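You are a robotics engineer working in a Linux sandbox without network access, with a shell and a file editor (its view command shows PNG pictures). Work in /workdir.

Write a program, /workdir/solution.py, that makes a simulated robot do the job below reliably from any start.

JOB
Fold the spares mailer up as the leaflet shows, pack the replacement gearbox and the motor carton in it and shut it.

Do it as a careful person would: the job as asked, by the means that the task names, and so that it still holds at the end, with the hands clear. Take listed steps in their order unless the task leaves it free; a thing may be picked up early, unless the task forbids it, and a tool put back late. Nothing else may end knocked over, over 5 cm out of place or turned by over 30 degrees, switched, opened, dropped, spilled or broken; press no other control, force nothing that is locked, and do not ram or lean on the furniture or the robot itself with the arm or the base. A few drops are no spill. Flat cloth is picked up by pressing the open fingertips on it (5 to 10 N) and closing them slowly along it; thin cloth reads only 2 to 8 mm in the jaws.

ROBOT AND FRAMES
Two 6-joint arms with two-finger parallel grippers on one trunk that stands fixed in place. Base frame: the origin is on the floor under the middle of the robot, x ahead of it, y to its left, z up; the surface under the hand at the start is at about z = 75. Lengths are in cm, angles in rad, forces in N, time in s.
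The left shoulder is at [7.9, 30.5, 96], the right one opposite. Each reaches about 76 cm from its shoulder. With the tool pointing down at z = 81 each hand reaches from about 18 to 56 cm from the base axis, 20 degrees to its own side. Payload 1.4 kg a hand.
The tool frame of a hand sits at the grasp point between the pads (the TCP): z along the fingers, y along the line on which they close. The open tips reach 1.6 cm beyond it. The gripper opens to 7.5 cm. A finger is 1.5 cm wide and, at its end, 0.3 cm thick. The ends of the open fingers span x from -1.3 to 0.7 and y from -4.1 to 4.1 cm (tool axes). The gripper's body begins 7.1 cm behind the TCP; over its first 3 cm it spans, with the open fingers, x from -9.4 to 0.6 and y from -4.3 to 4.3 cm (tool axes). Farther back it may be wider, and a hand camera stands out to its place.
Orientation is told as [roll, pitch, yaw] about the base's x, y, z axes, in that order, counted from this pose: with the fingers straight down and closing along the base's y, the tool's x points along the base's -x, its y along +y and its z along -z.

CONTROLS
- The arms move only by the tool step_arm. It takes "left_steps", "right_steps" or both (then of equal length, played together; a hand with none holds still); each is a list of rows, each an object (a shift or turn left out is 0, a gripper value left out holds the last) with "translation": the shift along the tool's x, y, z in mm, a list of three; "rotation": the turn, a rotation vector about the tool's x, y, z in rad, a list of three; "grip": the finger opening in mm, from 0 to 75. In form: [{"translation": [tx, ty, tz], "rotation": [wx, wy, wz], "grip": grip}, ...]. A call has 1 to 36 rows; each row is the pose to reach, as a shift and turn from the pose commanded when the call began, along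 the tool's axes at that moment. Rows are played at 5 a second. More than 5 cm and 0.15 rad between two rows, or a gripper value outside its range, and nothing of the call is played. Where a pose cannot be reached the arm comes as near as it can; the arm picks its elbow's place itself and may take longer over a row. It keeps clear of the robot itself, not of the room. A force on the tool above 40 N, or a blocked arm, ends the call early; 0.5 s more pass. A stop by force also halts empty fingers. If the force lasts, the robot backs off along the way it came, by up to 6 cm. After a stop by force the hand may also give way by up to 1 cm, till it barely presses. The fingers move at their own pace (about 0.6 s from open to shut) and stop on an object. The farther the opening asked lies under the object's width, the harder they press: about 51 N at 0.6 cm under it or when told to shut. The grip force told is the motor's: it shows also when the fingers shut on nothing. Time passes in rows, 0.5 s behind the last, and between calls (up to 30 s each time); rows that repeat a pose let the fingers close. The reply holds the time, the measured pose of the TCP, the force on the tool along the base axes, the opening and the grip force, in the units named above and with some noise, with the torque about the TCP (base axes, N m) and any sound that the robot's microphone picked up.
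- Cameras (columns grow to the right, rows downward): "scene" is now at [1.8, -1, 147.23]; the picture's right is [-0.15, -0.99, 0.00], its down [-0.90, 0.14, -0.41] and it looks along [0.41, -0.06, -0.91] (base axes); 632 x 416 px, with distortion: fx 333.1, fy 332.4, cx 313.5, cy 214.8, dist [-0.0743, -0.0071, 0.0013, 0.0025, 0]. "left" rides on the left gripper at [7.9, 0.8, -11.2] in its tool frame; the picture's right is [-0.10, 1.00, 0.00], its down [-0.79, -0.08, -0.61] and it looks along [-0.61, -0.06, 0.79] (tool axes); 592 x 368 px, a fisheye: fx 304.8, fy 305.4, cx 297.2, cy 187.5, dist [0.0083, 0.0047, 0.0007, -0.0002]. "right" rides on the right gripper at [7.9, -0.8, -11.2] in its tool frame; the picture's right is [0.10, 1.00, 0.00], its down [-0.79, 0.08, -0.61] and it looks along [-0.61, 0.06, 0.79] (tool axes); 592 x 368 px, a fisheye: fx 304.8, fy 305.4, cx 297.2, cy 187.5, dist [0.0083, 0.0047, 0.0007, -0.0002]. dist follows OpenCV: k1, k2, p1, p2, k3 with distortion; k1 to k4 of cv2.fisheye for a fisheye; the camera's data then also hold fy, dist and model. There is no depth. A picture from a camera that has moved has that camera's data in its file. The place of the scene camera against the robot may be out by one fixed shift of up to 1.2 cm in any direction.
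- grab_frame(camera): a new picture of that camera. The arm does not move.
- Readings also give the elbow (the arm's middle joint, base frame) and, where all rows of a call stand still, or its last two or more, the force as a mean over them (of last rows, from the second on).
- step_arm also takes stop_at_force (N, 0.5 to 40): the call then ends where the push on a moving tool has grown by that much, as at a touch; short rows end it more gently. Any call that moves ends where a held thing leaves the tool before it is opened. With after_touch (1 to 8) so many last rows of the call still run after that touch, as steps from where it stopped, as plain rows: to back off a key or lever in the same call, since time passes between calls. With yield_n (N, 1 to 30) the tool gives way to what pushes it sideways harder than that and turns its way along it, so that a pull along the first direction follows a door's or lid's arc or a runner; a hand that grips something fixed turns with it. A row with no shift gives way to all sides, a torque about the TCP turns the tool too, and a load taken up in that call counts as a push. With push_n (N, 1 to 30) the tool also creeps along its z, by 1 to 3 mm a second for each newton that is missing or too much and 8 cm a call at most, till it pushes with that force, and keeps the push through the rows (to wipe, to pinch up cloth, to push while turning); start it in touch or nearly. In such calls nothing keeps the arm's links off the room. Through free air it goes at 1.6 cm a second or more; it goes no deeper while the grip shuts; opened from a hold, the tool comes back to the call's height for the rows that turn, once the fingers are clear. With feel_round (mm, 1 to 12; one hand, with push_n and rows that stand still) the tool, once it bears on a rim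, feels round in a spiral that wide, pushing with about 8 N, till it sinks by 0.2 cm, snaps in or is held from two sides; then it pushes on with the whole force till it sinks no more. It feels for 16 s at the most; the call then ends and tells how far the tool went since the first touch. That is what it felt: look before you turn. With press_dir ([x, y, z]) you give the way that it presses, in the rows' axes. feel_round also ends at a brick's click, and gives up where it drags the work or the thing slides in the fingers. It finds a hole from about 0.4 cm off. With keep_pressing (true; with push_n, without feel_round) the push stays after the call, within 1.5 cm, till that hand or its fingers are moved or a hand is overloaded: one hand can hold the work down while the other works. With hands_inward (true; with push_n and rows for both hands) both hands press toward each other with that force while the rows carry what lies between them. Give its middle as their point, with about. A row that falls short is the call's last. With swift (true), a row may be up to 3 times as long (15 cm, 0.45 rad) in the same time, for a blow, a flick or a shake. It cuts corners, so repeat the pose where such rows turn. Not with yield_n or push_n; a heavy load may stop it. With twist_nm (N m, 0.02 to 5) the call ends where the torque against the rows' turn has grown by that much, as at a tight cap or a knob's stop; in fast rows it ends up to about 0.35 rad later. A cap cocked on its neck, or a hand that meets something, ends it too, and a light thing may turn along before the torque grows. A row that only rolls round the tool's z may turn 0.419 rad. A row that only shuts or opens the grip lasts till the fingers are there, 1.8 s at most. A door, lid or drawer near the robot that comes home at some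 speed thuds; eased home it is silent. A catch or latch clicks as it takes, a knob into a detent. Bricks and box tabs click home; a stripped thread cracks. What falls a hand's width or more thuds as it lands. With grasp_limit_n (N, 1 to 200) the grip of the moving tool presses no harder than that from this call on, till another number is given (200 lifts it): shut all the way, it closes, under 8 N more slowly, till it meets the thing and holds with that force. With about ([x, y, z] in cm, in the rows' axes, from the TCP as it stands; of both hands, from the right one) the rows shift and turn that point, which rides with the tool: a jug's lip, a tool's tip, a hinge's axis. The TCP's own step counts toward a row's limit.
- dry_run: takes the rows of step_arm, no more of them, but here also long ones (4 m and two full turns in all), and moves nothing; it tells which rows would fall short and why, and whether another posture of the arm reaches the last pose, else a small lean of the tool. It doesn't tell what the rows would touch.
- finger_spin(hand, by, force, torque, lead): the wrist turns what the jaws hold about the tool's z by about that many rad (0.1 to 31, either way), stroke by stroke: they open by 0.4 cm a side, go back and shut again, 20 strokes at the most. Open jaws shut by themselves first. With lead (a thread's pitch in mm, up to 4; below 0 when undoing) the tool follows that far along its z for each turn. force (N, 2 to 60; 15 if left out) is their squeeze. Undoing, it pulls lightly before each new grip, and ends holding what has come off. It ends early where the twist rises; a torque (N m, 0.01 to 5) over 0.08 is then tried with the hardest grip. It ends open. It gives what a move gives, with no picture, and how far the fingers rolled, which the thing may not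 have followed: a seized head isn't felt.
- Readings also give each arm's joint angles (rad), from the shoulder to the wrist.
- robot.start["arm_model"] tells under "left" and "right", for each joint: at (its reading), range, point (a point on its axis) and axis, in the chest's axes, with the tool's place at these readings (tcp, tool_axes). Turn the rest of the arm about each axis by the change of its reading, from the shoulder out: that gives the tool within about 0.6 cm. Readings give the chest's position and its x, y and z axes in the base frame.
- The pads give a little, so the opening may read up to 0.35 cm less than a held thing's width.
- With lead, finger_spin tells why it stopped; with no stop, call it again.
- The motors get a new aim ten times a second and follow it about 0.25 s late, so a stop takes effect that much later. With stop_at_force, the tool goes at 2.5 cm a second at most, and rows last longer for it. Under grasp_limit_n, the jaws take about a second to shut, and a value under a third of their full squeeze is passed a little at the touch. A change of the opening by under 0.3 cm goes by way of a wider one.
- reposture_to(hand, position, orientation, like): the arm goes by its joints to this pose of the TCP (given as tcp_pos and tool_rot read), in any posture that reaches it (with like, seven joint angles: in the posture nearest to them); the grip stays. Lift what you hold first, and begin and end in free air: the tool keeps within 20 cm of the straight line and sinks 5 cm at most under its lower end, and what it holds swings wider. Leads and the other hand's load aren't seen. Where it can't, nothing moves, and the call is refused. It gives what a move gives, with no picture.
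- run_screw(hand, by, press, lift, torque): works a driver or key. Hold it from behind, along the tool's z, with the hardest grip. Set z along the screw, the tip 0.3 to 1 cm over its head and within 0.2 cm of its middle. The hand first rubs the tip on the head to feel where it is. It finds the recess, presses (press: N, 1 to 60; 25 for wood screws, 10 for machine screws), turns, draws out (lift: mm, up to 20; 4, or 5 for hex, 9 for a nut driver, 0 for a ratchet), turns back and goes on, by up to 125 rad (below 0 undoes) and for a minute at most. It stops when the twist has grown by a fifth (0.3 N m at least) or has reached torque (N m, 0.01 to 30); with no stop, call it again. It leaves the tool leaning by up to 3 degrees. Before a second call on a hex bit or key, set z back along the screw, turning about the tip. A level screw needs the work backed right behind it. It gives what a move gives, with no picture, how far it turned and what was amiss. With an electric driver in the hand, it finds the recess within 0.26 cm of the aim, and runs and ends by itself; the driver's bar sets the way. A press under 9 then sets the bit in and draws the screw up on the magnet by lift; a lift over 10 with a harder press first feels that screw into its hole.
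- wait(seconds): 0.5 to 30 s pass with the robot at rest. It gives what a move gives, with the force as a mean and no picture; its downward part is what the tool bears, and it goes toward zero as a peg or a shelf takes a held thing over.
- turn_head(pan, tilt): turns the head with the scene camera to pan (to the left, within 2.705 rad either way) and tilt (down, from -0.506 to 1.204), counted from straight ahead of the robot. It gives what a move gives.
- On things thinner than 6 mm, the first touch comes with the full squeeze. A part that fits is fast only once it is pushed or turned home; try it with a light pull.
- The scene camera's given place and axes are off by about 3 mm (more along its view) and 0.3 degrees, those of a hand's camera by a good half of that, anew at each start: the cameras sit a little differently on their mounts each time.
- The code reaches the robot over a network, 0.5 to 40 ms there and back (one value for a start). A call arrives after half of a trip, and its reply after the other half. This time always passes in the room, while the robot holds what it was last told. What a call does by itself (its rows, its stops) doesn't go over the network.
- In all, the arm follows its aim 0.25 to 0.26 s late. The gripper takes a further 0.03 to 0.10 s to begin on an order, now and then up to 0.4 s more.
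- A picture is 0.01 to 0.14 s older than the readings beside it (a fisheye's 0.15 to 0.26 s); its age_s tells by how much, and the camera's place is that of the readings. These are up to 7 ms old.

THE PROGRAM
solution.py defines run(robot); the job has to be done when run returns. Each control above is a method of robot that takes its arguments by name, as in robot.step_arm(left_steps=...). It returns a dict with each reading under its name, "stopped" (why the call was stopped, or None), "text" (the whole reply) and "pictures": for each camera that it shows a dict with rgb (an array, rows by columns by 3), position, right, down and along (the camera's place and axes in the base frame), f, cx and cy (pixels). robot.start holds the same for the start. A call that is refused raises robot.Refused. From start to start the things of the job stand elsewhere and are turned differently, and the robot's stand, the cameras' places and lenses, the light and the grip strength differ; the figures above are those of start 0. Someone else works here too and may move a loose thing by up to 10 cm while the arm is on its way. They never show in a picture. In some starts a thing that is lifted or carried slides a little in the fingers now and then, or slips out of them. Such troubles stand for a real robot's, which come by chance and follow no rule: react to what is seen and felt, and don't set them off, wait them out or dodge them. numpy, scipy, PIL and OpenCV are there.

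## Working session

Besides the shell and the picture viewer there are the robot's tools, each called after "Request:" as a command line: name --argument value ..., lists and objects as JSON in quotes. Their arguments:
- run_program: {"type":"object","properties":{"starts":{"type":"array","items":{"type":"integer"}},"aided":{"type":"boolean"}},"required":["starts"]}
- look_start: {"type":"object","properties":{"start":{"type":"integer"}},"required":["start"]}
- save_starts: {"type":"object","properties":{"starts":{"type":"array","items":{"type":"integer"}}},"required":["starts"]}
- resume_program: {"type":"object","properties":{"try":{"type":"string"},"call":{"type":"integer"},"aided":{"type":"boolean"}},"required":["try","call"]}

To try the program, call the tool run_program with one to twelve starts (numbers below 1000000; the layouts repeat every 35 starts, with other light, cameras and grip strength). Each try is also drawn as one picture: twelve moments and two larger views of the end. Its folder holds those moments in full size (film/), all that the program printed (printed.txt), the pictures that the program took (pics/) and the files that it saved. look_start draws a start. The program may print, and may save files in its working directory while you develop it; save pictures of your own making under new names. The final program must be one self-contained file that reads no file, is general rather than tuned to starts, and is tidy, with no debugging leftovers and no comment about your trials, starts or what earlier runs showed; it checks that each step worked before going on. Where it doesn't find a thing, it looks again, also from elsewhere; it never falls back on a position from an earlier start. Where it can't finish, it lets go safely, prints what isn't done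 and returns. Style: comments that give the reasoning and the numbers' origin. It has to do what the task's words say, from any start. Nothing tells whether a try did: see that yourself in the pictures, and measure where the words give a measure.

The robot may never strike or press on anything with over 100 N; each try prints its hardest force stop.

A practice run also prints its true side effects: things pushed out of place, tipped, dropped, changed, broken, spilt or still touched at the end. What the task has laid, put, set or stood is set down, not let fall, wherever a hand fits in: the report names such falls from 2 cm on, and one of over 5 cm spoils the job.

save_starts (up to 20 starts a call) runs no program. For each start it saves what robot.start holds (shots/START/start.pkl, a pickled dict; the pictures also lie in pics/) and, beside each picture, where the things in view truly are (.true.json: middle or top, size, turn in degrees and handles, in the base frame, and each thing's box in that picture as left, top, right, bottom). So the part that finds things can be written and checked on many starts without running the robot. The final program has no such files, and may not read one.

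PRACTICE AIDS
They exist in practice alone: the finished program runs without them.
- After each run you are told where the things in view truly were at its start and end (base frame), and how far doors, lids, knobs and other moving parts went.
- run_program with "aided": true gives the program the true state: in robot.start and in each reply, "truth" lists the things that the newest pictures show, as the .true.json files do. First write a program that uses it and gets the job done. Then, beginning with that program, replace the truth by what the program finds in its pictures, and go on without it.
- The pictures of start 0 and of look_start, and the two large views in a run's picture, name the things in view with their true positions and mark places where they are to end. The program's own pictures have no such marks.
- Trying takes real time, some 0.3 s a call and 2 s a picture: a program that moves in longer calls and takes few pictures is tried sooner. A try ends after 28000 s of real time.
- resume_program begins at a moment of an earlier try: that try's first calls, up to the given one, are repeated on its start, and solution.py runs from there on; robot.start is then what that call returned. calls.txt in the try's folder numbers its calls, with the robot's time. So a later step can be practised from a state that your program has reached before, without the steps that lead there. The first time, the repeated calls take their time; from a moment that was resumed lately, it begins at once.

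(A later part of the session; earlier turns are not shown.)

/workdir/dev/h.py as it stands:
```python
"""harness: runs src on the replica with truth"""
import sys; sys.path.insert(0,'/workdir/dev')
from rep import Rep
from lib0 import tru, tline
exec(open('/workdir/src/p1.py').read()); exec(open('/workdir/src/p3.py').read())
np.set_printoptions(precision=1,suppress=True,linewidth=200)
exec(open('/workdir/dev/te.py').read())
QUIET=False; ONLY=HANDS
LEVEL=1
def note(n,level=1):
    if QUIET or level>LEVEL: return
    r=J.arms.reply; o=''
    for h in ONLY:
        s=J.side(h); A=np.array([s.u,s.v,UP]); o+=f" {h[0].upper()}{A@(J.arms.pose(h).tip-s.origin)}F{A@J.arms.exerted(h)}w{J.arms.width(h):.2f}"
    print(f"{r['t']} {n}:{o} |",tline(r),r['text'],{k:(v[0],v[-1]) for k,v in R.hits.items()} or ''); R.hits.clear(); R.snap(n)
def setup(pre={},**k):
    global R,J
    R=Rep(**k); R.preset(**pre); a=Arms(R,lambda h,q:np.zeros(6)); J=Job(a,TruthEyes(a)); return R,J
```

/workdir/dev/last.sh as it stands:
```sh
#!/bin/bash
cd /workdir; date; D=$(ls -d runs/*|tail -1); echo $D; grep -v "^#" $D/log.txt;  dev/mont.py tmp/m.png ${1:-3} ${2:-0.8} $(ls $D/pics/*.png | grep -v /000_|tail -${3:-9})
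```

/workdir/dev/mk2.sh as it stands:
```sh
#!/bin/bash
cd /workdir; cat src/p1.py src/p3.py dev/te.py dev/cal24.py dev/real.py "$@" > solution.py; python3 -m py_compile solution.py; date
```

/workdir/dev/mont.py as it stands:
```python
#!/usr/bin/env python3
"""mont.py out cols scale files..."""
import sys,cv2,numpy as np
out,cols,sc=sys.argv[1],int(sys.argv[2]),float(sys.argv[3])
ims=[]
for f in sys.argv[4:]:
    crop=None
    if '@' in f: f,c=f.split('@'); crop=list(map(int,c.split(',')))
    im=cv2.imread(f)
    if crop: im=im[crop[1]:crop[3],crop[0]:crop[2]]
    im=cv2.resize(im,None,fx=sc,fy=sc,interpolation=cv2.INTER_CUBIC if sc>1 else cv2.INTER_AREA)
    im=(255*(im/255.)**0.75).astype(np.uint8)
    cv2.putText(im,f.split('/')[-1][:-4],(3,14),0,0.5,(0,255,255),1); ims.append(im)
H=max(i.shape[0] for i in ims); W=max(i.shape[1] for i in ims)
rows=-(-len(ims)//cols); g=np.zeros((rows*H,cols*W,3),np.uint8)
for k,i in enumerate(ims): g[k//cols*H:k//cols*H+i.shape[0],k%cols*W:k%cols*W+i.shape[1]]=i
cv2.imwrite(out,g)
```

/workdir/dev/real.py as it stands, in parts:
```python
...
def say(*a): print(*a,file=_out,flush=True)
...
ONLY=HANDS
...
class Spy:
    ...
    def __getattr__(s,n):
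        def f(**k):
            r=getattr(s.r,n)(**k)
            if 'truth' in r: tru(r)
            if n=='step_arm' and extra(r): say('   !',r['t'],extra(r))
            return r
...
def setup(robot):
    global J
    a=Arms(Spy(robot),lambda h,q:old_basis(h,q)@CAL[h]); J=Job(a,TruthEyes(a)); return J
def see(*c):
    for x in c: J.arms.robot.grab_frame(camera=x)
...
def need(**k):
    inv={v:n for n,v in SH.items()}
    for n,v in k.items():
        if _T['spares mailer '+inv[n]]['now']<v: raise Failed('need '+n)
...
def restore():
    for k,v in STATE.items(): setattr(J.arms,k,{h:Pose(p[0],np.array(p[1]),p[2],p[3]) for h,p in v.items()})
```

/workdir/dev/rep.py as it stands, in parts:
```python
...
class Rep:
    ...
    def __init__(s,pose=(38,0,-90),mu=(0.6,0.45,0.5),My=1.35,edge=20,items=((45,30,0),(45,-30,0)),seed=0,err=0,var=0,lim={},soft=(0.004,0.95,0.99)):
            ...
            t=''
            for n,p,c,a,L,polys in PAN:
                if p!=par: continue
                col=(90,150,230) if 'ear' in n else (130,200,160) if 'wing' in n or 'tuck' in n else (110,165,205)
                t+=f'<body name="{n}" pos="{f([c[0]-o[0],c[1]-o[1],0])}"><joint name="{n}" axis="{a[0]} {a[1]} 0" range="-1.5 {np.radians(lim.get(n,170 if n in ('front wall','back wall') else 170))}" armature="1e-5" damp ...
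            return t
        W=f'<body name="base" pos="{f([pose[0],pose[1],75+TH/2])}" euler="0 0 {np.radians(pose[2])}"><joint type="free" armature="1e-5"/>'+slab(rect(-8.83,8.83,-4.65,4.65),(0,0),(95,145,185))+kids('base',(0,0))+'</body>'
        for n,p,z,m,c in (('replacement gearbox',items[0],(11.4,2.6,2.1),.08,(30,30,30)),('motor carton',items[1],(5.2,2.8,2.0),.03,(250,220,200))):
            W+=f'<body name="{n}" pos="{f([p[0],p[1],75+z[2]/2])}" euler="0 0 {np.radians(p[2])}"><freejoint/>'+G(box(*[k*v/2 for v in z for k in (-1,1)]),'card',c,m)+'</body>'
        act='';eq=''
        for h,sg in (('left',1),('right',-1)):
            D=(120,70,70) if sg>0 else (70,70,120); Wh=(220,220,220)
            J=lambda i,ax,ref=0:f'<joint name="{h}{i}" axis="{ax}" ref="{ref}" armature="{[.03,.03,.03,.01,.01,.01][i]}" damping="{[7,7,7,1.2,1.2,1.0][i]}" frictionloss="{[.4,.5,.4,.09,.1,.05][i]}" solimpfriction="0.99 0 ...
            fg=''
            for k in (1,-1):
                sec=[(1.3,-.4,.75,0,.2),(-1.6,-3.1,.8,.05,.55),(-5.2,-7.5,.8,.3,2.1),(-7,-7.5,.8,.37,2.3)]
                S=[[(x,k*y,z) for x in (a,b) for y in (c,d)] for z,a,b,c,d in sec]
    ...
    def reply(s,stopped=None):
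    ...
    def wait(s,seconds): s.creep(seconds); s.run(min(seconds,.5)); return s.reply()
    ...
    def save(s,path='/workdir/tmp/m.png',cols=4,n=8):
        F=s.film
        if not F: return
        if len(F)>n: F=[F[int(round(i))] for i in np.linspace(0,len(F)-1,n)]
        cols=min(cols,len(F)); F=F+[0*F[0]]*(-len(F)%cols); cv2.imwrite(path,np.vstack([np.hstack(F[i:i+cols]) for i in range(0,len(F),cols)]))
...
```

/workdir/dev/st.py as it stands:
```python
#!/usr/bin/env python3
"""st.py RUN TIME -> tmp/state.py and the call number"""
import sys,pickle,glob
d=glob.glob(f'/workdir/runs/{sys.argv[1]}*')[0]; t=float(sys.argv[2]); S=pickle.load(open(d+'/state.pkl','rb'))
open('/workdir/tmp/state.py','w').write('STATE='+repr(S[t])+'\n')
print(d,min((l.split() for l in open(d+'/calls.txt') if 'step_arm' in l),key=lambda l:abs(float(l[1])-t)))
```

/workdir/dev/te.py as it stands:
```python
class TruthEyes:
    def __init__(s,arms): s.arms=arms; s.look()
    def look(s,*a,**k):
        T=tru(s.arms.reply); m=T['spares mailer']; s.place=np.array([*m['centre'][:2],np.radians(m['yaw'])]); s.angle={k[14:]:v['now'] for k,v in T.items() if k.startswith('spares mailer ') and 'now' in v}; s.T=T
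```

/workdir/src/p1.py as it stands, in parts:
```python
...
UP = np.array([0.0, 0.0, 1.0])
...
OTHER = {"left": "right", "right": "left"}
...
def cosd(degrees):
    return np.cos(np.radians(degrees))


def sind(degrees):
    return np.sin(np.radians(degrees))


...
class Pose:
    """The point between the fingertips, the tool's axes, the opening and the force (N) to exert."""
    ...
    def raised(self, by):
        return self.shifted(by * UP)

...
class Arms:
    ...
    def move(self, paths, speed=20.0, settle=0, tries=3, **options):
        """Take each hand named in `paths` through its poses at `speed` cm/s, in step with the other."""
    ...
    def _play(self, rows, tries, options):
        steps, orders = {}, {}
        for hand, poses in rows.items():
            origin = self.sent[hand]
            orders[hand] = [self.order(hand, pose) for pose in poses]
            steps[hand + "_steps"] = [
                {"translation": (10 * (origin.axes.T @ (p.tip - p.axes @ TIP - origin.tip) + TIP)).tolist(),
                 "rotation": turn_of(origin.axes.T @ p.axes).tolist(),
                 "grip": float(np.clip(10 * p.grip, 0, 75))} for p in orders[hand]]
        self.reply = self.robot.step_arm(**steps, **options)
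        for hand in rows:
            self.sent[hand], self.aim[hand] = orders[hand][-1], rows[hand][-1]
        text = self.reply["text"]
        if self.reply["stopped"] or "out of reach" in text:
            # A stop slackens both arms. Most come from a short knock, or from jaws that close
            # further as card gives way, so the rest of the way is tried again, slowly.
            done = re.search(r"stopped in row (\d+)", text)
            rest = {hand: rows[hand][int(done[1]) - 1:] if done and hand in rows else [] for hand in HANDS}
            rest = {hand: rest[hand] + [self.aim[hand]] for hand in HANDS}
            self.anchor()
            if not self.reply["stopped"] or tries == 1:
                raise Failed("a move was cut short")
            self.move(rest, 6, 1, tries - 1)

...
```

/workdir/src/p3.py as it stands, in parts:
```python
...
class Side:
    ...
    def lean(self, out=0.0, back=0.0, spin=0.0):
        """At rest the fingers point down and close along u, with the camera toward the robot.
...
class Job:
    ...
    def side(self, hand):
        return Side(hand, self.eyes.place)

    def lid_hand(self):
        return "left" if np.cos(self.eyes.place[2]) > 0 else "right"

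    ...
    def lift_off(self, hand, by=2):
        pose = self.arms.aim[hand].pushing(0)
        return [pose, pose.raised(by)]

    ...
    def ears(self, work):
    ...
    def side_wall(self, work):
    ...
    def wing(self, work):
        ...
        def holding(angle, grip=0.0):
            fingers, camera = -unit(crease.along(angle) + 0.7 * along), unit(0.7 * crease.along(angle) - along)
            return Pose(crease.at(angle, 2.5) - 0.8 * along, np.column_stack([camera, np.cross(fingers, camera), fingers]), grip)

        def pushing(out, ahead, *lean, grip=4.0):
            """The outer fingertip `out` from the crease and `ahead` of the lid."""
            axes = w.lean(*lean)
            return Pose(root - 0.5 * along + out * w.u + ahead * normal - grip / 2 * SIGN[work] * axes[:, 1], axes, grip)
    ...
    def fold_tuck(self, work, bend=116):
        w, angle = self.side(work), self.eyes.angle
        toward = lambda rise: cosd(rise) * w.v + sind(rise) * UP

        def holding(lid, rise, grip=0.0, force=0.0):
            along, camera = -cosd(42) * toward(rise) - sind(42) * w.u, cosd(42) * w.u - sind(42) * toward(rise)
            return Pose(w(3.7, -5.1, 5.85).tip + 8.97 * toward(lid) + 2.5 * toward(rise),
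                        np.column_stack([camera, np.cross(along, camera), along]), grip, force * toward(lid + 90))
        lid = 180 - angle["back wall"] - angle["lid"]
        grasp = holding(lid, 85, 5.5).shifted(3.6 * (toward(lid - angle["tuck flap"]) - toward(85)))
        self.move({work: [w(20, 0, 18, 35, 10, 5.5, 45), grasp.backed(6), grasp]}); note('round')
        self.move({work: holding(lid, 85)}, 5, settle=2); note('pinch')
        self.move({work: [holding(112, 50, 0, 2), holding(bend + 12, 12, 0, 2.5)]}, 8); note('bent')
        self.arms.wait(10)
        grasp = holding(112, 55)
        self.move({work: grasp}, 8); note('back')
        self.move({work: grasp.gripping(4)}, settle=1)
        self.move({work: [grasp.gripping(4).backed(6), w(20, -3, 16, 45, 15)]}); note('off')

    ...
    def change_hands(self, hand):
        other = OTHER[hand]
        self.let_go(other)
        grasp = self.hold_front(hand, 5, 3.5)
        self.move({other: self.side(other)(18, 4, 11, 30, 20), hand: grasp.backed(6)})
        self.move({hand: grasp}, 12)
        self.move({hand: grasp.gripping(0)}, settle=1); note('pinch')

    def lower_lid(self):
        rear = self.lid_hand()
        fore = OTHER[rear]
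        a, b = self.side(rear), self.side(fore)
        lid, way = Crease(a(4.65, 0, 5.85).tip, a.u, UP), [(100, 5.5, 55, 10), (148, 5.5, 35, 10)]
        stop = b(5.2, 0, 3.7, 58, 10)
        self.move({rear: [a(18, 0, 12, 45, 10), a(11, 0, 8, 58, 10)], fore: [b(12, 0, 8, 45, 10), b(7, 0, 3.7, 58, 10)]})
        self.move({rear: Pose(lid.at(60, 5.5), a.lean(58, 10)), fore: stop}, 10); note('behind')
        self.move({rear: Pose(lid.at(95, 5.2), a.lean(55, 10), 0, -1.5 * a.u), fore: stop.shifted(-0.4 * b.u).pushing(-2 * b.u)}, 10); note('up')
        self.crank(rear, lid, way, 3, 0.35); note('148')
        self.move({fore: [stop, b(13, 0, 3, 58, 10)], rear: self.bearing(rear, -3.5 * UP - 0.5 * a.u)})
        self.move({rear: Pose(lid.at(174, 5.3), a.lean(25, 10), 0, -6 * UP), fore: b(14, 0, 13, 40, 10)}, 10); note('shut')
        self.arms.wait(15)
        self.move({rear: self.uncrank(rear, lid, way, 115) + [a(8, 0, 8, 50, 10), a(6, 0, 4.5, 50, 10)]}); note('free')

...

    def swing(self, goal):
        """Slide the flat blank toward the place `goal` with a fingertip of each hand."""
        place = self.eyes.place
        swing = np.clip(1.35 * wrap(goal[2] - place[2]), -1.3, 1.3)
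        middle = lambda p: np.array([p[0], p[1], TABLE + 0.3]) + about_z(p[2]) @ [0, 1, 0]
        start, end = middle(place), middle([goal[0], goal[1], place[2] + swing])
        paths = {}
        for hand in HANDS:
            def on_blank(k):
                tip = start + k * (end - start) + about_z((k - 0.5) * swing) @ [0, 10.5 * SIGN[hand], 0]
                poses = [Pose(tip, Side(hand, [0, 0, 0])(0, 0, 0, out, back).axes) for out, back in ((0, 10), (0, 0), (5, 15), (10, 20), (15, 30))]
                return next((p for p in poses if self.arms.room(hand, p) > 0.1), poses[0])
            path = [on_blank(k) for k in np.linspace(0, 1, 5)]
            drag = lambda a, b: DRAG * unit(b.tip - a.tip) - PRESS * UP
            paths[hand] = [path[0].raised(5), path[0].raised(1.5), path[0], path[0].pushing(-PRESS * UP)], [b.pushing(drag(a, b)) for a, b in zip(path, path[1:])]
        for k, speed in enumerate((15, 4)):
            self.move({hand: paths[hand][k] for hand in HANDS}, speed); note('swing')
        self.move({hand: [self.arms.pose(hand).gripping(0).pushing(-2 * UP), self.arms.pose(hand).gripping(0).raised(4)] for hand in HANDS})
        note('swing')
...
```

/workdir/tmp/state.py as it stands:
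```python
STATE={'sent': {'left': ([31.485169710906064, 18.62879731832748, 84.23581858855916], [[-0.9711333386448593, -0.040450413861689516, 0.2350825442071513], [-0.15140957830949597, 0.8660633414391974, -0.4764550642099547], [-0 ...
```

Request:
resume_program --try "043_start24" --call 55 --aided true

```text
start 24: the program ran to its end; ended at 188 s after 48 calls; force stops 0; side effects: spares box front is still touched; spares box right side is still touched; spares box right inner is still touched; picture: runs/044_start24/film.png
truly, at the start (base frame, cm): spares mailer middle [37.6, -1.3, 75.1], turned -107.0 degrees; replacement gearbox middle [55.8, 15.9, 76.0], turned 77.0 degrees; spares mailer inside top [38.0, -1.4, 75.3], turned -107.0 degrees; motor carton middle [53.0, -25.1, 76.0], turned 6.0 degrees; spares mailer right inner wall middle [32.2, -18.7, 75.1], turned to -0.0 degrees (shut 90.0, open 0.0); spares mailer left inner wall middle [43.0, 16.2, 75.1], turned to -0.0 degrees (shut 90.0, open 0.0); clipboard middle [45.5, 71.0, 75.9], turned -84.0 degrees; spares mailer left front ear middle [33.6, 11.0, 75.1], turned to -0.0 degrees (shut 90.0, open 0.0); spares mailer right wall top middle [33.2, -15.7, 75.1], turned to -0.0 degrees (shut 90.0, open 0.0); spares mailer left wall top middle [42.1, 13.1, 75.1], turned to -0.0 degrees (shut 90.0, open 0.0); packing box middle [-7.0, 63.0, 79.0], turned 3.0 degrees; spares mailer left outer wall middle [41.1, 10.0, 75.1], turned to -0.0 degrees (shut 90.0, open 0.0); spares mailer right outer wall middle [34.1, -12.6, 75.1], turned to -0.0 degrees (shut 90.0, open 0.0); packing box lid middle [-7.5, 72.0, 89.0], turned to 105.0 degrees (shut 0.0, open 120.0); spares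 mailer right back ear middle [41.6, -13.5, 75.1], turned to 0.0 degrees (shut 90.0, open 0.0)
truly, at the end (base frame, cm): spares mailer middle [41.6, 0.6, 75.2], turned -85.0 degrees; replacement gearbox middle [57.4, 21.3, 76.0], turned 78.0 degrees; spares mailer inside top [42.0, 0.7, 75.3], turned -85.0 degrees; motor carton middle [53.0, -25.1, 76.0], turned 6.0 degrees; spares mailer right inner wall middle [42.3, -7.3, 78.4], turned to 105.9 degrees (shut 90.0, open 0.0); spares mailer right outer wall middle [42.4, -8.2, 78.1], turned to 89.6 degrees (shut 90.0, open 0.0); spares mailer right front ear middle [39.6, -8.1, 78.1], turned to 89.4 degrees (shut 90.0, open 0.0); spares mailer right wall top middle [42.4, -7.9, 81.2], turned to 70.0 degrees (shut 90.0, open 0.0); spares mailer right back ear middle [45.3, -7.6, 78.2], turned to 89.3 degrees (shut 90.0, open 0.0); spares mailer front wall middle [36.8, 0.2, 78.1], turned to 86.9 degrees (shut 90.0, open 0.0); spares mailer left front ear middle [35.9, 10.7, 77.9], turned to -1.1 degrees (shut 90.0, open 0.0); spares mailer right lid wing middle [47.9, -8.7, 85.5], turned to 1.5 degrees (shut 90.0, open 0.0); spares mailer left outer wall middle [40.6, 12.4, 75.2], turned to 0.8 degrees (shut 90.0, open 0.0); spares mailer back wall middle [46.6, 1.1, 78.1], turned to 83.6 degrees (shut 90.0, open 0.0); spares mailer left back ear middle [45.8, 11.5, 77.9], turned to -4.4 degrees (shut 90.0, open 0.0); spares mailer left wall top middle [40.3, 15.7, 75.3], turned to 1.2 degrees (shut 90.0, open 0.0)
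truly, parts that move: spares mailer right inner wall turns from 90 (shut) to 0 (open) degrees: -0 at the start, -0 to 110.9 on the way, 105.9 at the end; spares mailer left inner wall turns from 90 (shut) to 0 (open) degrees: -0 at the start, -0 to 0.1 on the way, 0.1 at the end; spares mailer left front ear turns from 90 (shut) to 0 (open) degrees: -0 at the start, -12.8 to 0.1 on the way, -1.1 at the end; spares mailer right wall top turns from 90 (shut) to 0 (open) degrees: -0 at the start, -0 to 93.7 on the way, 70 at the end; spares mailer left wall top turns from 90 (shut) to 0 (open) degrees: -0 at the start, -0 to 3 on the way, 1.2 at the end; spares mailer left outer wall turns from 90 (shut) to 0 (open) degrees: -0 at the start, -0 to 3.4 on the way, 0.8 at the end; spares mailer right outer wall turns from 90 (shut) to 0 (open) degrees: -0 at the start, -0 to 90.4 on the way, 89.6 at the end; packing box lid turns from 0 (shut) to 120 (open) degrees: 105 at the start, 105 to 105 on the way, 105 at the end
```

```bash
cd /workdir && dev/last.sh 3 0.8 6 | dev/f.sh 230
```

```text
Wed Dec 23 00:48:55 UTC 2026
runs/044_start24
107.7 pinch: L 18.2 4.1 8.9 F 1 0 1 R -5.1 2.4 4. F 0 0 -1 w0.26 | M 37.5 0.7 -174 F=84 B=84 lbe=-4 rbe=-4
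111.0 turned: R 2.9 1. 4.1 F 0 0 -1 w0.26 | M 41.6 0.3 -90 B=82
119.9 pinch: L 3.5 5.1 3.8 F 0 0 -1 w0.25 R 18. 4.1 10.9 F 0 0 0 | M 41.5 0.4 -87 F=86
123.0 pin: L 3.9 5. 3.6 F 0 0 -12 w0.26 R 17. -7.4 2.1 F -1 0 0 | 
140.5 ear: R 6.2 -3.2 2.3 F -2 -1 -1 | B=73 rbe=139
142.8 out: R 15. -0.7 1.7 F 1 1 2 | rbe=82
159.8 ear: R 6. 2.7 2.1 F -1 2 -2 | rfe=149
162.3 out: R 14.9 1.2 1.8 F 1 1 2 | rfe=89
166.2 nudge: R 10.6 -4.7 10.4 F 0 0 0 | F=88 B=93 LID=4 rw=4
168.4 nudged: R 15.9 -8.5 9.3 F 0 0 0 | B=85 rw=2
171.9 tilt: L 4.1 4.4 4.7 F -2 0 -2 w0.25 R 23.9 1.5 1.7 F 1 1 1 | M 41.7 0.5 -85 tilt7 lo=3 lt=3
173.0 under: R 18.9 1.5 1.1 F 2 1 1 | tilt7
174.9 down: L 3.9 5. 3.6 F -1 0 -12 w0.25 | ro=9 rt=5 ri=5 lo=0 lt=0
177.3 up: R 8.4 0.4 9.6 F -1 0 -1 | B=83 rbe=89 ro=90
   ! 185.5 ['stopped in row 6 (right hand): the held thing left the tool; the commanded pose is now the measured one']
a move was cut short
```

```bash
cd /workdir && python3 - <<'E'
s=open('src/p1.py').read()
s=s.replace('''text = self.reply["text"]
        if self.reply["stopped"] or''','''stopped, text = self.reply["stopped"], self.reply["text"]
        if stopped or''').replace('if not self.reply["stopped"] or tries','if not stopped or tries')
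open('src/p1.py','w').write(s)
E
dev/st.py 044 168.4
cat > dev/e18.py <<'E'
def run(robot):
    global ONLY
    J=setup(robot); look=lambda:(see('scene'),J.eyes.look()); restore(); look()
    try:
        hold='left'
        for s in (OTHER[hold],hold):
            k=s[0]
            if s==hold: J.ears(s); look(); need(**{k+'fe':50,k+'be':50})
            J.side_wall(s); look(); need(**{k+'t':70})
            J.wing(s); look()
            if s!=hold: J.change_hands(s); J.eyes.look()
        J.fold_tuck(s); look()
    except Failed as e: say(e); see('scene')
E
sed -i "s/if n=='step_arm' and extra(r)/if n in ('step_arm','reposture_to') and extra(r)/" dev/real.py
dev/mk2.sh tmp/state.py dev/e18.py; head -3 runs/044*/calls.txt; grep -n "168\." runs/044*/calls.txt
```

```text
/workdir/runs/044_start24 ['87', '168.4', 's', 'step_arm']
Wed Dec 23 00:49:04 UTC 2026
1 1.6 s step_arm
2 5.6 s step_arm
3 11.2 s step_arm
87:87 168.4 s step_arm
```

Request:
resume_program --try "044_start24" --call 87 --aided true

```text
start 24: the program ran to its end; ended at 356 s after 92 calls; force stops 0; side effects: spares box front is still touched; picture: runs/045_start24/film.png
truly, at the start (base frame, cm): spares mailer middle [37.6, -1.3, 75.1], turned -107.0 degrees; replacement gearbox middle [55.8, 15.9, 76.0], turned 77.0 degrees; spares mailer inside top [38.0, -1.4, 75.3], turned -107.0 degrees; motor carton middle [53.0, -25.1, 76.0], turned 6.0 degrees; spares mailer right inner wall middle [32.2, -18.7, 75.1], turned to -0.0 degrees (shut 90.0, open 0.0); spares mailer left inner wall middle [43.0, 16.2, 75.1], turned to -0.0 degrees (shut 90.0, open 0.0); clipboard middle [45.5, 71.0, 75.9], turned -84.0 degrees; spares mailer left front ear middle [33.6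, 11.0, 75.1], turned to -0.0 degrees (shut 90.0, open 0.0); spares mailer right wall top middle [33.2, -15.7, 75.1], turned to -0.0 degrees (shut 90.0, open 0.0); spares mailer left wall top middle [42.1, 13.1, 75.1], turned to -0.0 degrees (shut 90.0, open 0.0); packing box middle [-7.0, 63.0, 79.0], turned 3.0 degrees; spares mailer left outer wall middle [41.1, 10.0, 75.1], turned to -0.0 degrees (shut 90.0, open 0.0); spares mailer right outer wall middle [34.1, -12.6, 75.1], turned to -0.0 degrees (shut 90.0, open 0.0); packing box lid middle [-7.5, 72.0, 89.0], turned to 105.0 degrees (shut 0.0, open 120.0); spares mailer right back ear middle [41.6, -13.5, 75.1], turned to 0.0 degrees (shut 90.0, open 0.0)
truly, at the end (base frame, cm): spares mailer middle [42.7, -0.2, 75.2], turned -90.0 degrees; replacement gearbox middle [57.4, 21.3, 76.0], turned 78.0 degrees; spares mailer right front ear middle [39.9, -8.7, 78.1], turned to 89.3 degrees (shut 90.0, open 0.0); spares mailer front wall middle [37.9, -0.2, 78.1], turned to 86.4 degrees (shut 90.0, open 0.0); spares mailer right inner wall middle [42.7, -8.3, 78.3], turned to 100.1 degrees (shut 90.0, open 0.0); spares mailer right wall top middle [42.7, -8.7, 81.1], turned to 79.1 degrees (shut 90.0, open 0.0); spares mailer right outer wall middle [42.7, -9.0, 78.1], turned to 89.5 degrees (shut 90.0, open 0.0); spares mailer right back ear middle [46.0, -8.7, 78.3], turned to 89.6 degrees (shut 90.0, open 0.0); spares mailer right lid wing middle [47.2, -8.0, 85.7], turned to 88.7 degrees (shut 90.0, open 0.0); spares mailer back wall middle [48.0, -0.2, 78.1], turned to 78.1 degrees (shut 90.0, open 0.0); spares mailer lid middle [49.3, -0.2, 85.4], turned to 2.3 degrees (shut 90.0, open 0.0); spares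 mailer left inner wall middle [42.7, 8.0, 78.4], turned to 104.5 degrees (shut 90.0, open 0.0); spares mailer left wall top middle [42.7, 8.3, 81.2], turned to 74.6 degrees (shut 90.0, open 0.0); spares mailer left lid wing middle [47.2, 7.2, 85.7], turned to 97.2 degrees (shut 90.0, open 0.0); spares mailer left back ear middle [46.0, 8.3, 78.3], turned to 89.5 degrees (shut 90.0, open 0.0); spares mailer tuck flap middle [48.5, -0.2, 91.9], turned to 45.4 degrees (shut 90.0, open 0.0)
truly, parts that move: spares mailer right inner wall turns from 90 (shut) to 0 (open) degrees: -0 at the start, -0 to 111.1 on the way, 100.1 at the end; spares mailer left inner wall turns from 90 (shut) to 0 (open) degrees: -0 at the start, -0 to 110.9 on the way, 104.5 at the end; spares mailer left front ear turns from 90 (shut) to 0 (open) degrees: -0 at the start, -1.2 to 155.8 on the way, 89.4 at the end; spares mailer right wall top turns from 90 (shut) to 0 (open) degrees: -0 at the start, -0 to 94.1 on the way, 79.1 at the end; spares mailer left wall top turns from 90 (shut) to 0 (open) degrees: -0 at the start, -0 to 80.1 on the way, 74.6 at the end; spares mailer left outer wall turns from 90 (shut) to 0 (open) degrees: -0 at the start, -0 to 90.5 on the way, 89.7 at the end; spares mailer right outer wall turns from 90 (shut) to 0 (open) degrees: -0 at the start, -0 to 90.4 on the way, 89.5 at the end; packing box lid turns from 0 (shut) to 120 (open) degrees: 105 at the start, 105 to 105 on the way, 105 at the end
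```

```bash
cd /workdir && dev/last.sh 3 0.8 6 | dev/f.sh 230
```

```text
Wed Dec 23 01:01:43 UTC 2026
runs/045_start24
171.7 tilt: L 4.2 4.5 4.6 F -2 0 -2 w0.26 R 23.9 1.5 1.7 F 0 0 1 | M 41.7 0.6 -85 tilt6 F=87 B=85 LID=4 rfe=89 lbe=-4 rbe=82 lo=3 lt=3 rw=2
172.8 under: R 18.9 1.5 1.1 F 2 0 1 | tilt6
174.7 down: L 3.9 5. 3.6 F -1 0 -12 w0.26 | ro=9 rt=6 ri=5 lo=0 lt=0
177.0 up: R 8.3 0.4 9.6 F -1 0 -1 | B=83 rbe=89 ro=90
   ! 185.1 ['stopped in row 5 (right hand): the held thing left the tool; the commanded pose is now the measured one']
190.2 close: R 8.2 0.1 2.9 F 0 1 1 w0.92 | rt=70 ri=110
192.1 down: R 8.2 0.2 2.6 F 0 -1 -8 w0.93 | rt=73 ri=107
   ! 194.1 ['heard: click']
194.1 down: R 8.2 0.5 2.1 F 0 0 -11 w0.93 | rt=80 ri=100
195.6 slack: R 8.1 0.2 2.5 F 0 -1 -2 w0.93 | 
196.9 open: R 8.4 0.3 2.4 F 0 1 1 w3.54 | 
199.1 off: R 17.1 3. 10. F 0 0 0 w3.54 | 
202.1 round: R 10.4 -5.7 10. F 0 0 -1 w5.54 | 
203.4 pinch: R 9.8 -4.5 10.2 F 1 0 0 w0.21 | B=78 LID=7 rw=30
205.7 90: R 7.6 -3. 10.3 F 0 0 0 w0.21 | rw=87
207.5 open: R 5.9 -2.6 10.5 F -1 2 2 w4.01 | LID=5 rw=84
209.2 wing: R 2.8 -5. 11.7 F -3 -3 -1 w4.01 | LID=-4 rw=149
224.7 out: R 19.8 3. 12.9 F 1 1 1 | LID=0
233.9 pinch: L 18. 3.9 11. F 0 0 0 R 3.6 5.1 3.9 F 0 0 -1 w0.25 | M 41.7 0.5 -87 rw=89
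237.0 pin: L 16.9 -7.3 2. F 0 0 0 R 3.7 5.2 3.6 F 0 0 -11 w0.25 | 
254.2 ear: L 6.2 -2.9 2.1 F -2 -2 0 | 
256.6 out: L 15. -0.9 1.7 F 1 1 2 | 
273.3 ear: L 6.1 2.9 2. F -1 2 -1 | lfe=156
276.1 out: L 14.9 1. 2. F 0 0 1 | lfe=93
279.8 tilt: L 23.9 1.4 1.9 F 0 1 0 R 3.9 4.7 4.4 F -1 0 0 w0.25 | M 41.8 0.5 -89 tilt7 lbe=82
280.9 under: L 19. 1.6 1.2 F 0 0 0 | tilt7 lo=2
282.6 down: R 3.7 5.1 3.5 F 0 0 -12 w0.25 | lo=10 lt=6 li=6
285.0 up: L 8.4 0.3 9.8 F -1 0 -1 | lbe=90 lo=90 lt=8
294.2 close: L 8.6 0.3 2.3 F 0 1 2 w0.93 | B=80 lfe=90 lt=69 li=111
296.2 down: L 8.5 0.5 1.9 F 0 0 -6 w0.93 | lt=73 li=107
298.1 down: L 8.6 1.2 0.9 F 1 1 -7 w0.93 | lt=75 li=105
300.0 down: L 8.6 1.4 0.7 F 2 2 -12 w0.93 | 
301.6 slack: L 8.4 1. 1. F 0 0 -1 w0.95 | tilt1
303.3 open: L 8.5 0.5 1.9 F 0 1 2 w3.55 | 
305.2 off: L 16.8 3. 10.1 F 0 1 0 w3.55 | 
308.0 round: L 10.4 -6.3 9.9 F -1 0 -1 w5.45 | 
309.4 pinch: L 9.9 -5.1 10. F 1 1 1 w0.21 | lw=29
311.7 90: L 7.8 -3.6 10.4 F 0 1 0 w0.20 | lw=87
313.4 open: L 6. -3.1 10.7 F -2 2 2 w4.03 | LID=2
315.2 wing: L 2.9 -5.6 11.6 F -3 -3 -1 w4.01 | LID=-5 lw=164
330.4 out: L 19.9 3.2 12.9 F 0 0 0 | LID=0
334.2 round: L 3.8 -7.6 17.4 F 0 0 -1 w5.53 | lw=97
335.5 pinch: L 4. -6.5 16.7 F 0 0 1 w0.20 | LID=7 T=8
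338.5 bent: L 3.6 -8.1 14.7 F -2 -6 -3 w0.21 R 4. 4.5 3.5 F -1 0 -12 w0.26 | M 42.8 -0.2 -90 B=78 LID=-6 T=97
350.7 back: L 3.4 -7. 16.3 F 1 1 0 w0.20 | LID=5 T=42
356.4 off: L 19.9 -3. 16.1 F 0 0 0 | LID=2 T=45
```

```bash
cd /workdir
python3 - <<'E'
s=open('src/p3.py').read()
a=s.index("    def lower_lid"); b=s.index("    def swing")
s=s[:a]+'''    def shut(self):
        rear = self.lid_hand()
        fore = OTHER[rear]
        a, b, angle = self.side(rear), self.side(fore), self.eyes.angle
        toward = lambda rise: cosd(rise) * b.u + sind(rise) * UP
        hinge, bend = a(4.75, 0, 6).tip, angle["tuck flap"]
        start = 180 - angle["lid"] - angle["back wall"] + 0.65 * (89 - angle["back wall"])

        def on_tuck(rise, force):
            return Pose(hinge + 8.97 * toward(rise) + 2.3 * toward(rise - bend - 5 * force), b.lean(10, 10), 0, force * toward(-90 + 0.35 * (rise - 35)))

        def on_lid(rise, force, out=42):
            return Pose(hinge + 5.3 * toward(rise) + 0.3 * toward(rise + 90), a.lean(out, 10), 0, force * toward(0.65 * rise - 90))
        self.move({fore: [b(14, 0, 20, 10, 10), on_tuck(start, 0).raised(4)], rear: a(16, 0, 10, 42, 10)})
        self.move({fore: [on_tuck(start, 0)] + [on_tuck(rise, 2.3) for rise in np.linspace(start - 8, 42, 5)]}, 6); note('down')
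        self.move({rear: on_lid(70, 0)})
        self.move({rear: [on_lid(45, 0), on_lid(42, 3.3)]}, 6); note('take')
        self.move({fore: [b(7, 0, 12, 5, 10), b(9, 0, 11, 0, 10), b(10, 0, 7, 0, 10)]}, 10); note('beyond')
        self.move({fore: b(7, 0, 6.9, 0, 10).pushing(-1.5 * b.u)}, 5); note('sweep')
        self.move({fore: b(3.7, 0, 6.9, 12, 10).pushing(-3 * b.u)}, 5); note('swept')
        self.move({rear: on_lid(32, 5), fore: b(3.8, 0, 6.9, 20, 10).pushing(-3 * b.u)}, 4); note('32')
        self.move({rear: on_lid(20, 6), fore: b(4.4, 0, 6.7, 28, 10).pushing(-2 * b.u)}, 4); note('20')
        self.move({fore: [b(6, 0, 7, 28, 10), b(9, 0, 10, 28, 10)]}, 8); note('free')
        self.move({rear: [on_lid(8, 6, 35), on_lid(0, 10, 30)]}, 4); note('shut')
        self.arms.wait(20)
        self.move({rear: self.lift_off(rear, 5)}, 5); note('off')

    def seat(self, work):
        w = self.side(work)
        top = w(6.9, 0, 6.3, 58, 15)
        self.move({work: [w(12, 0, 11, 58, 15), top.raised(2)]})
        for force in (8, 14):
            self.move({work: top.pushing(-force * UP)}, 4, settle=2); note('seat')
        self.move({work: self.lift_off(work) + [w(17, 3, 10, 30, 20)]}, 12); note('seated')

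'''+s[b:]
s=s.replace("w(3.7, -5.1, 5.85).tip","w(3.7, -4.65 - 5.85 * cosd(angle['back wall']), 5.95).tip").replace("holding(bend + 12, 12, 0, 2.5)","holding(bend + 20, 12, 0, 3)")
open('src/p3.py','w').write(s)
E
cat > tmp/t3.py <<'E'
exec(open('/workdir/dev/h.py').read())
R,J=setup(pose=(41.5,0,0),items=((41.5,-1.5,0),(41.5,2,0)),pre=dict(F=(86,89),B=(84,89),LID=-10,T=float(sys.argv[1]),lfe=(85,89),rfe=(85,89),lbe=(80,89),rbe=(80,89),lo=(48,90),ro=(48,90),lt=(48,90),rt=(48,90),li=(55,90),ri=(55,90),lw=86,rw=96)); R.views=[(90,3,380,260,11,(0,0,9))]; R.hide=['right ']
J.shut(); R.save(n=12)
E
sed -i 's/75+z\[2\]\/2/75.3+z[2]\/2/' dev/rep.py; python3 tmp/t3.py 48 | dev/f.sh; python3 tmp/t3.py 62 | dev/f.sh
```

```text
6.7 down: L 16.2 -0. 10. F -1 0 -1 R 4.3 0.4 11. F 0 0 -2 | M 41.5 -0.0 0 F=89 B=91 LID=52 T=60 lfe=88 rfe=88 lbe=88 rbe=88 lo=89 ro=89 lt=89 rt=89 li=89 ri=89 lw=87 rw=96
9.1 take: L 1.3 0.7 9. F -1 0 -2 | 
10.9 beyond: R 9.7 0.2 7.2 F 0 0 -1 | M 41.5 -0.4 1 LID=44 T=50
12.1 sweep: L 1.5 0.6 9.5 F -4 -1 -4 R 8.3 0. 6.9 F -3 0 -1 | LID=38 T=67
13.5 swept: L 2.1 0.7 9.9 F -7 -2 -7 R 5.8 0.1 6. F -6 0 1 | LID=29 T=93
14.3 32: L 1.7 0.6 9.6 F -10 -3 -11 R 6. 0.1 5.6 F -6 0 2 | LID=35 T=86
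15.3 20: L 1. 0.6 9.1 F -10 -3 -14 R 6.9 0.1 5. F -6 0 2 | LID=46 T=69
16.7 free: L 0.3 0.6 8.3 F -4 -2 -9 R 9.4 0. 9.3 F 0 1 2 | LID=60 T=40
18.3 shut: L -0.3 0.7 6.4 F -1 -1 -12 R 9.4 0.2 9.5 F 0 0 1 | LID=87 T=15 lw=90
21.4 off: L -0.6 -0. 11.1 F 1 0 0 | M 41.5 -0.8 1 LID=67 T=21
6.7 down: L 16.2 -0. 10. F -1 0 -1 R 4.3 0.4 10.5 F -1 0 -2 | M 41.5 0.0 0 F=89 B=91 LID=47 T=83 lfe=88 rfe=88 lbe=88 rbe=88 lo=89 ro=89 lt=89 rt=89 li=89 ri=89 lw=87 rw=96
9.1 take: L 1.3 0.6 9.2 F -2 -1 -2 | 
10.9 beyond: R 9.7 0.2 7.2 F 0 0 -1 | M 41.5 -0.4 1 LID=43 T=65
12.1 sweep: L 1.3 0.5 9.5 F -2 -1 -3 R 7.6 -0.1 6.9 F -2 0 0 | LID=40 T=77
13.5 swept: L 1.6 0.5 9.7 F -4 -1 -5 R 4.7 0.1 6.1 F -4 0 2 | LID=36 T=108
14.3 32: L 1.3 0.5 9.5 F -7 -2 -9 | LID=40 T=102
15.3 20: L 0.8 0.5 8.9 F -8 -2 -12 R 6. 0.1 5.2 F -4 1 4 | LID=49 T=88
16.7 free: L 0. 0.5 8. F -2 -1 -6 R 9. -0.1 9.7 F 1 0 2 | LID=65 T=59
18.3 shut: L -0.4 0.6 6.5 F 0 -1 -12 | F=91 LID=86 lw=90
21.4 off: L -0.6 -0. 11.1 F 1 0 0 | M 41.5 -1.0 1 LID=51
```

View /workdir/tmp/m.png

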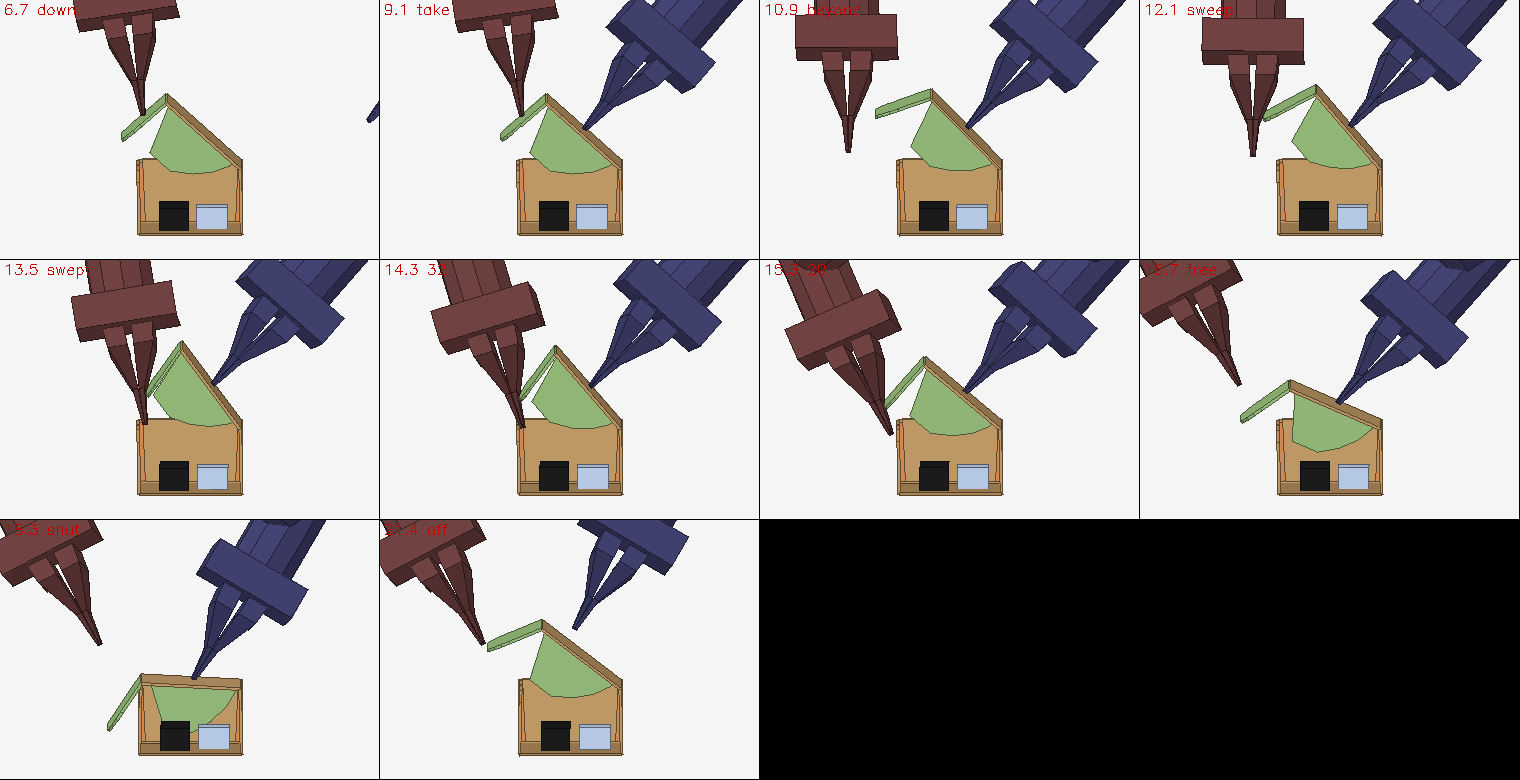

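```bash
cd /workdir && python3 - <<'E'
s=open('src/p3.py').read()
a=s.index("        def on_tuck(rise, force)"); b=s.index("        self.arms.wait(20)\n        self.move({rear: self.lift_off")
s=s[:a]+'''        def on_tuck(rise, bend, out, inward, down):
            return Pose(hinge + 8.97 * toward(rise) + 3.1 * toward(rise - bend) + 0.3 * toward(rise - bend + 90),
                        b.lean(out, 10), 0, -inward * b.u - down * UP)

        def on_lid(rise, forward, down, out=42):
            return Pose(hinge + 4.8 * toward(rise) + 0.3 * toward(rise + 90), a.lean(out, 10), 0, forward * b.u - down * UP)
        touch = on_tuck(start, bend, 10, 0, 0)
        self.move({fore: [b(14, 0, 20, 10, 10), touch.raised(4)], rear: a(16, 0, 10, 42, 10)})
        self.move({fore: [touch] + [on_tuck(rise, bend + 20, 10, -0.02 * (rise - 50), 2) for rise in np.linspace(start - 8, 44, 5)]}, 6); note('down')
        self.move({rear: on_lid(75, 0, 0)})
        self.move({rear: [on_lid(50, 0, 0), on_lid(45, 1.3, 1.3)]}, 6); note('take')
        for tuck, lid in (((44, 95, 30, 2.6, 1.7), (44, 1.8, 1.8)), ((43, 110, 42, 4.2, 1.7), (43, 2.6, 2.4)), ((41, 123, 48, 5.2, 1.4), (41, 3.3, 2.8)),
                          ((31, 121, 48, 5.1, 0.8), (31, 3, 3.6)), ((22, 108, 45, 4, 0.6), (22, 2.2, 4.5))):
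            self.move({fore: on_tuck(*tuck), rear: on_lid(*lid)}, 4); note('bend')
        self.move({fore: [b(5, 0, 6.8, 45, 10), b(9, 0, 9, 45, 10)], rear: [on_lid(20, 1.2, 4.5)] * 2}, 6); note('free')
        self.move({rear: [on_lid(8, 0.5, 6, 35), on_lid(0, 0, 10, 30)]}, 4); note('shut')
'''+s[b:]
open('src/p3.py','w').write(s)
E
python3 tmp/t3.py 45 | dev/f.sh; python3 tmp/t3.py 62 | dev/f.sh
```

```text
6.9 down: L 16.2 -0. 10. F -1 0 -1 R 4.7 0.5 11.2 F 0 -1 -2 | M 41.5 -0.0 0 F=89 B=91 LID=49 T=59 lfe=88 rfe=88 lbe=88 rbe=88 lo=89 ro=89 lt=89 rt=89 li=89 ri=89 lw=87 rw=96 {'reach right': (2.7, 2.7)}
9.1 take: L 1.6 0.5 9.4 F -1 -1 -1 | 
10.3 bend: R 3.8 0.3 10. F -3 0 -2 | M 41.6 1.2 0 LID=54 T=68
11.1 bend: L 1.6 0.5 9.2 F -3 0 -2 R 3.5 0.3 9.4 F -6 -1 -2 | M 41.7 1.6 0 LID=56 T=74
11.7 bend: L 1.6 0.5 9.1 F -4 0 -3 R 2.9 0.3 8.7 F -7 0 -1 | M 41.7 2.2 0 LID=60 T=77
12.5 bend: L 1.3 0.5 8.3 F -4 -1 -4 R 3.1 0.2 7.6 F -6 0 -1 | LID=69 T=71 lw=89
13.5 bend: L 0.9 0.5 7.4 F -3 0 -4 R 3.2 0.3 7.1 F -2 0 -1 | LID=78 T=50
15.1 free: L 0.7 0.5 7.4 F -2 0 -4 R 8.9 -0.2 8.8 F 1 1 1 | T=47
16.9 shut: L 0.2 0.6 6.5 F -1 -1 -12 | M 41.6 1.8 1 LID=86 T=40
20.0 off: L -0.2 0. 11.1 F 1 0 1 | F=91 LID=52 T=44
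6.7 down: L 16.2 -0. 10. F -1 0 -1 R 4.6 0.4 10.4 F -1 0 -2 | M 41.5 -0.0 0 F=89 B=91 LID=44 T=85 lfe=88 rfe=88 lbe=88 rbe=88 lo=89 ro=89 lt=89 rt=89 li=89 ri=89 lw=87 rw=96
8.9 take: L 1.6 0.5 9.4 F -1 -1 -1 | 
10.1 bend: R 4. 0.4 9.7 F -3 0 -1 | T=100
10.9 bend: L 1.6 0.5 9.4 F -3 -1 -3 R 3.4 0.4 9.2 F -5 0 -2 | T=112
11.5 bend: L 1.6 0.5 9.3 F -4 -1 -4 R 2.7 0.4 8.8 F -6 -1 -1 | T=124
12.3 bend: L 1.2 0.5 8.8 F -5 -1 -5 R 3. 0.3 7.6 F -5 -1 0 | LID=54
13.3 bend: L 0.8 0.5 8.1 F -4 -1 -6 R 3.8 0.4 6.3 F -3 0 0 | LID=64 T=113
14.9 free: L 0.5 0.5 8. F -2 -1 -6 R 8.9 -0.2 8.8 F 1 1 1 | F=82 LID=66 T=100
16.7 shut: L 0. 0.5 6.1 F 1 0 -10 | LID=91 T=88 lw=90
19.8 off: L -0.2 0. 11.1 F 1 0 1 | 
```

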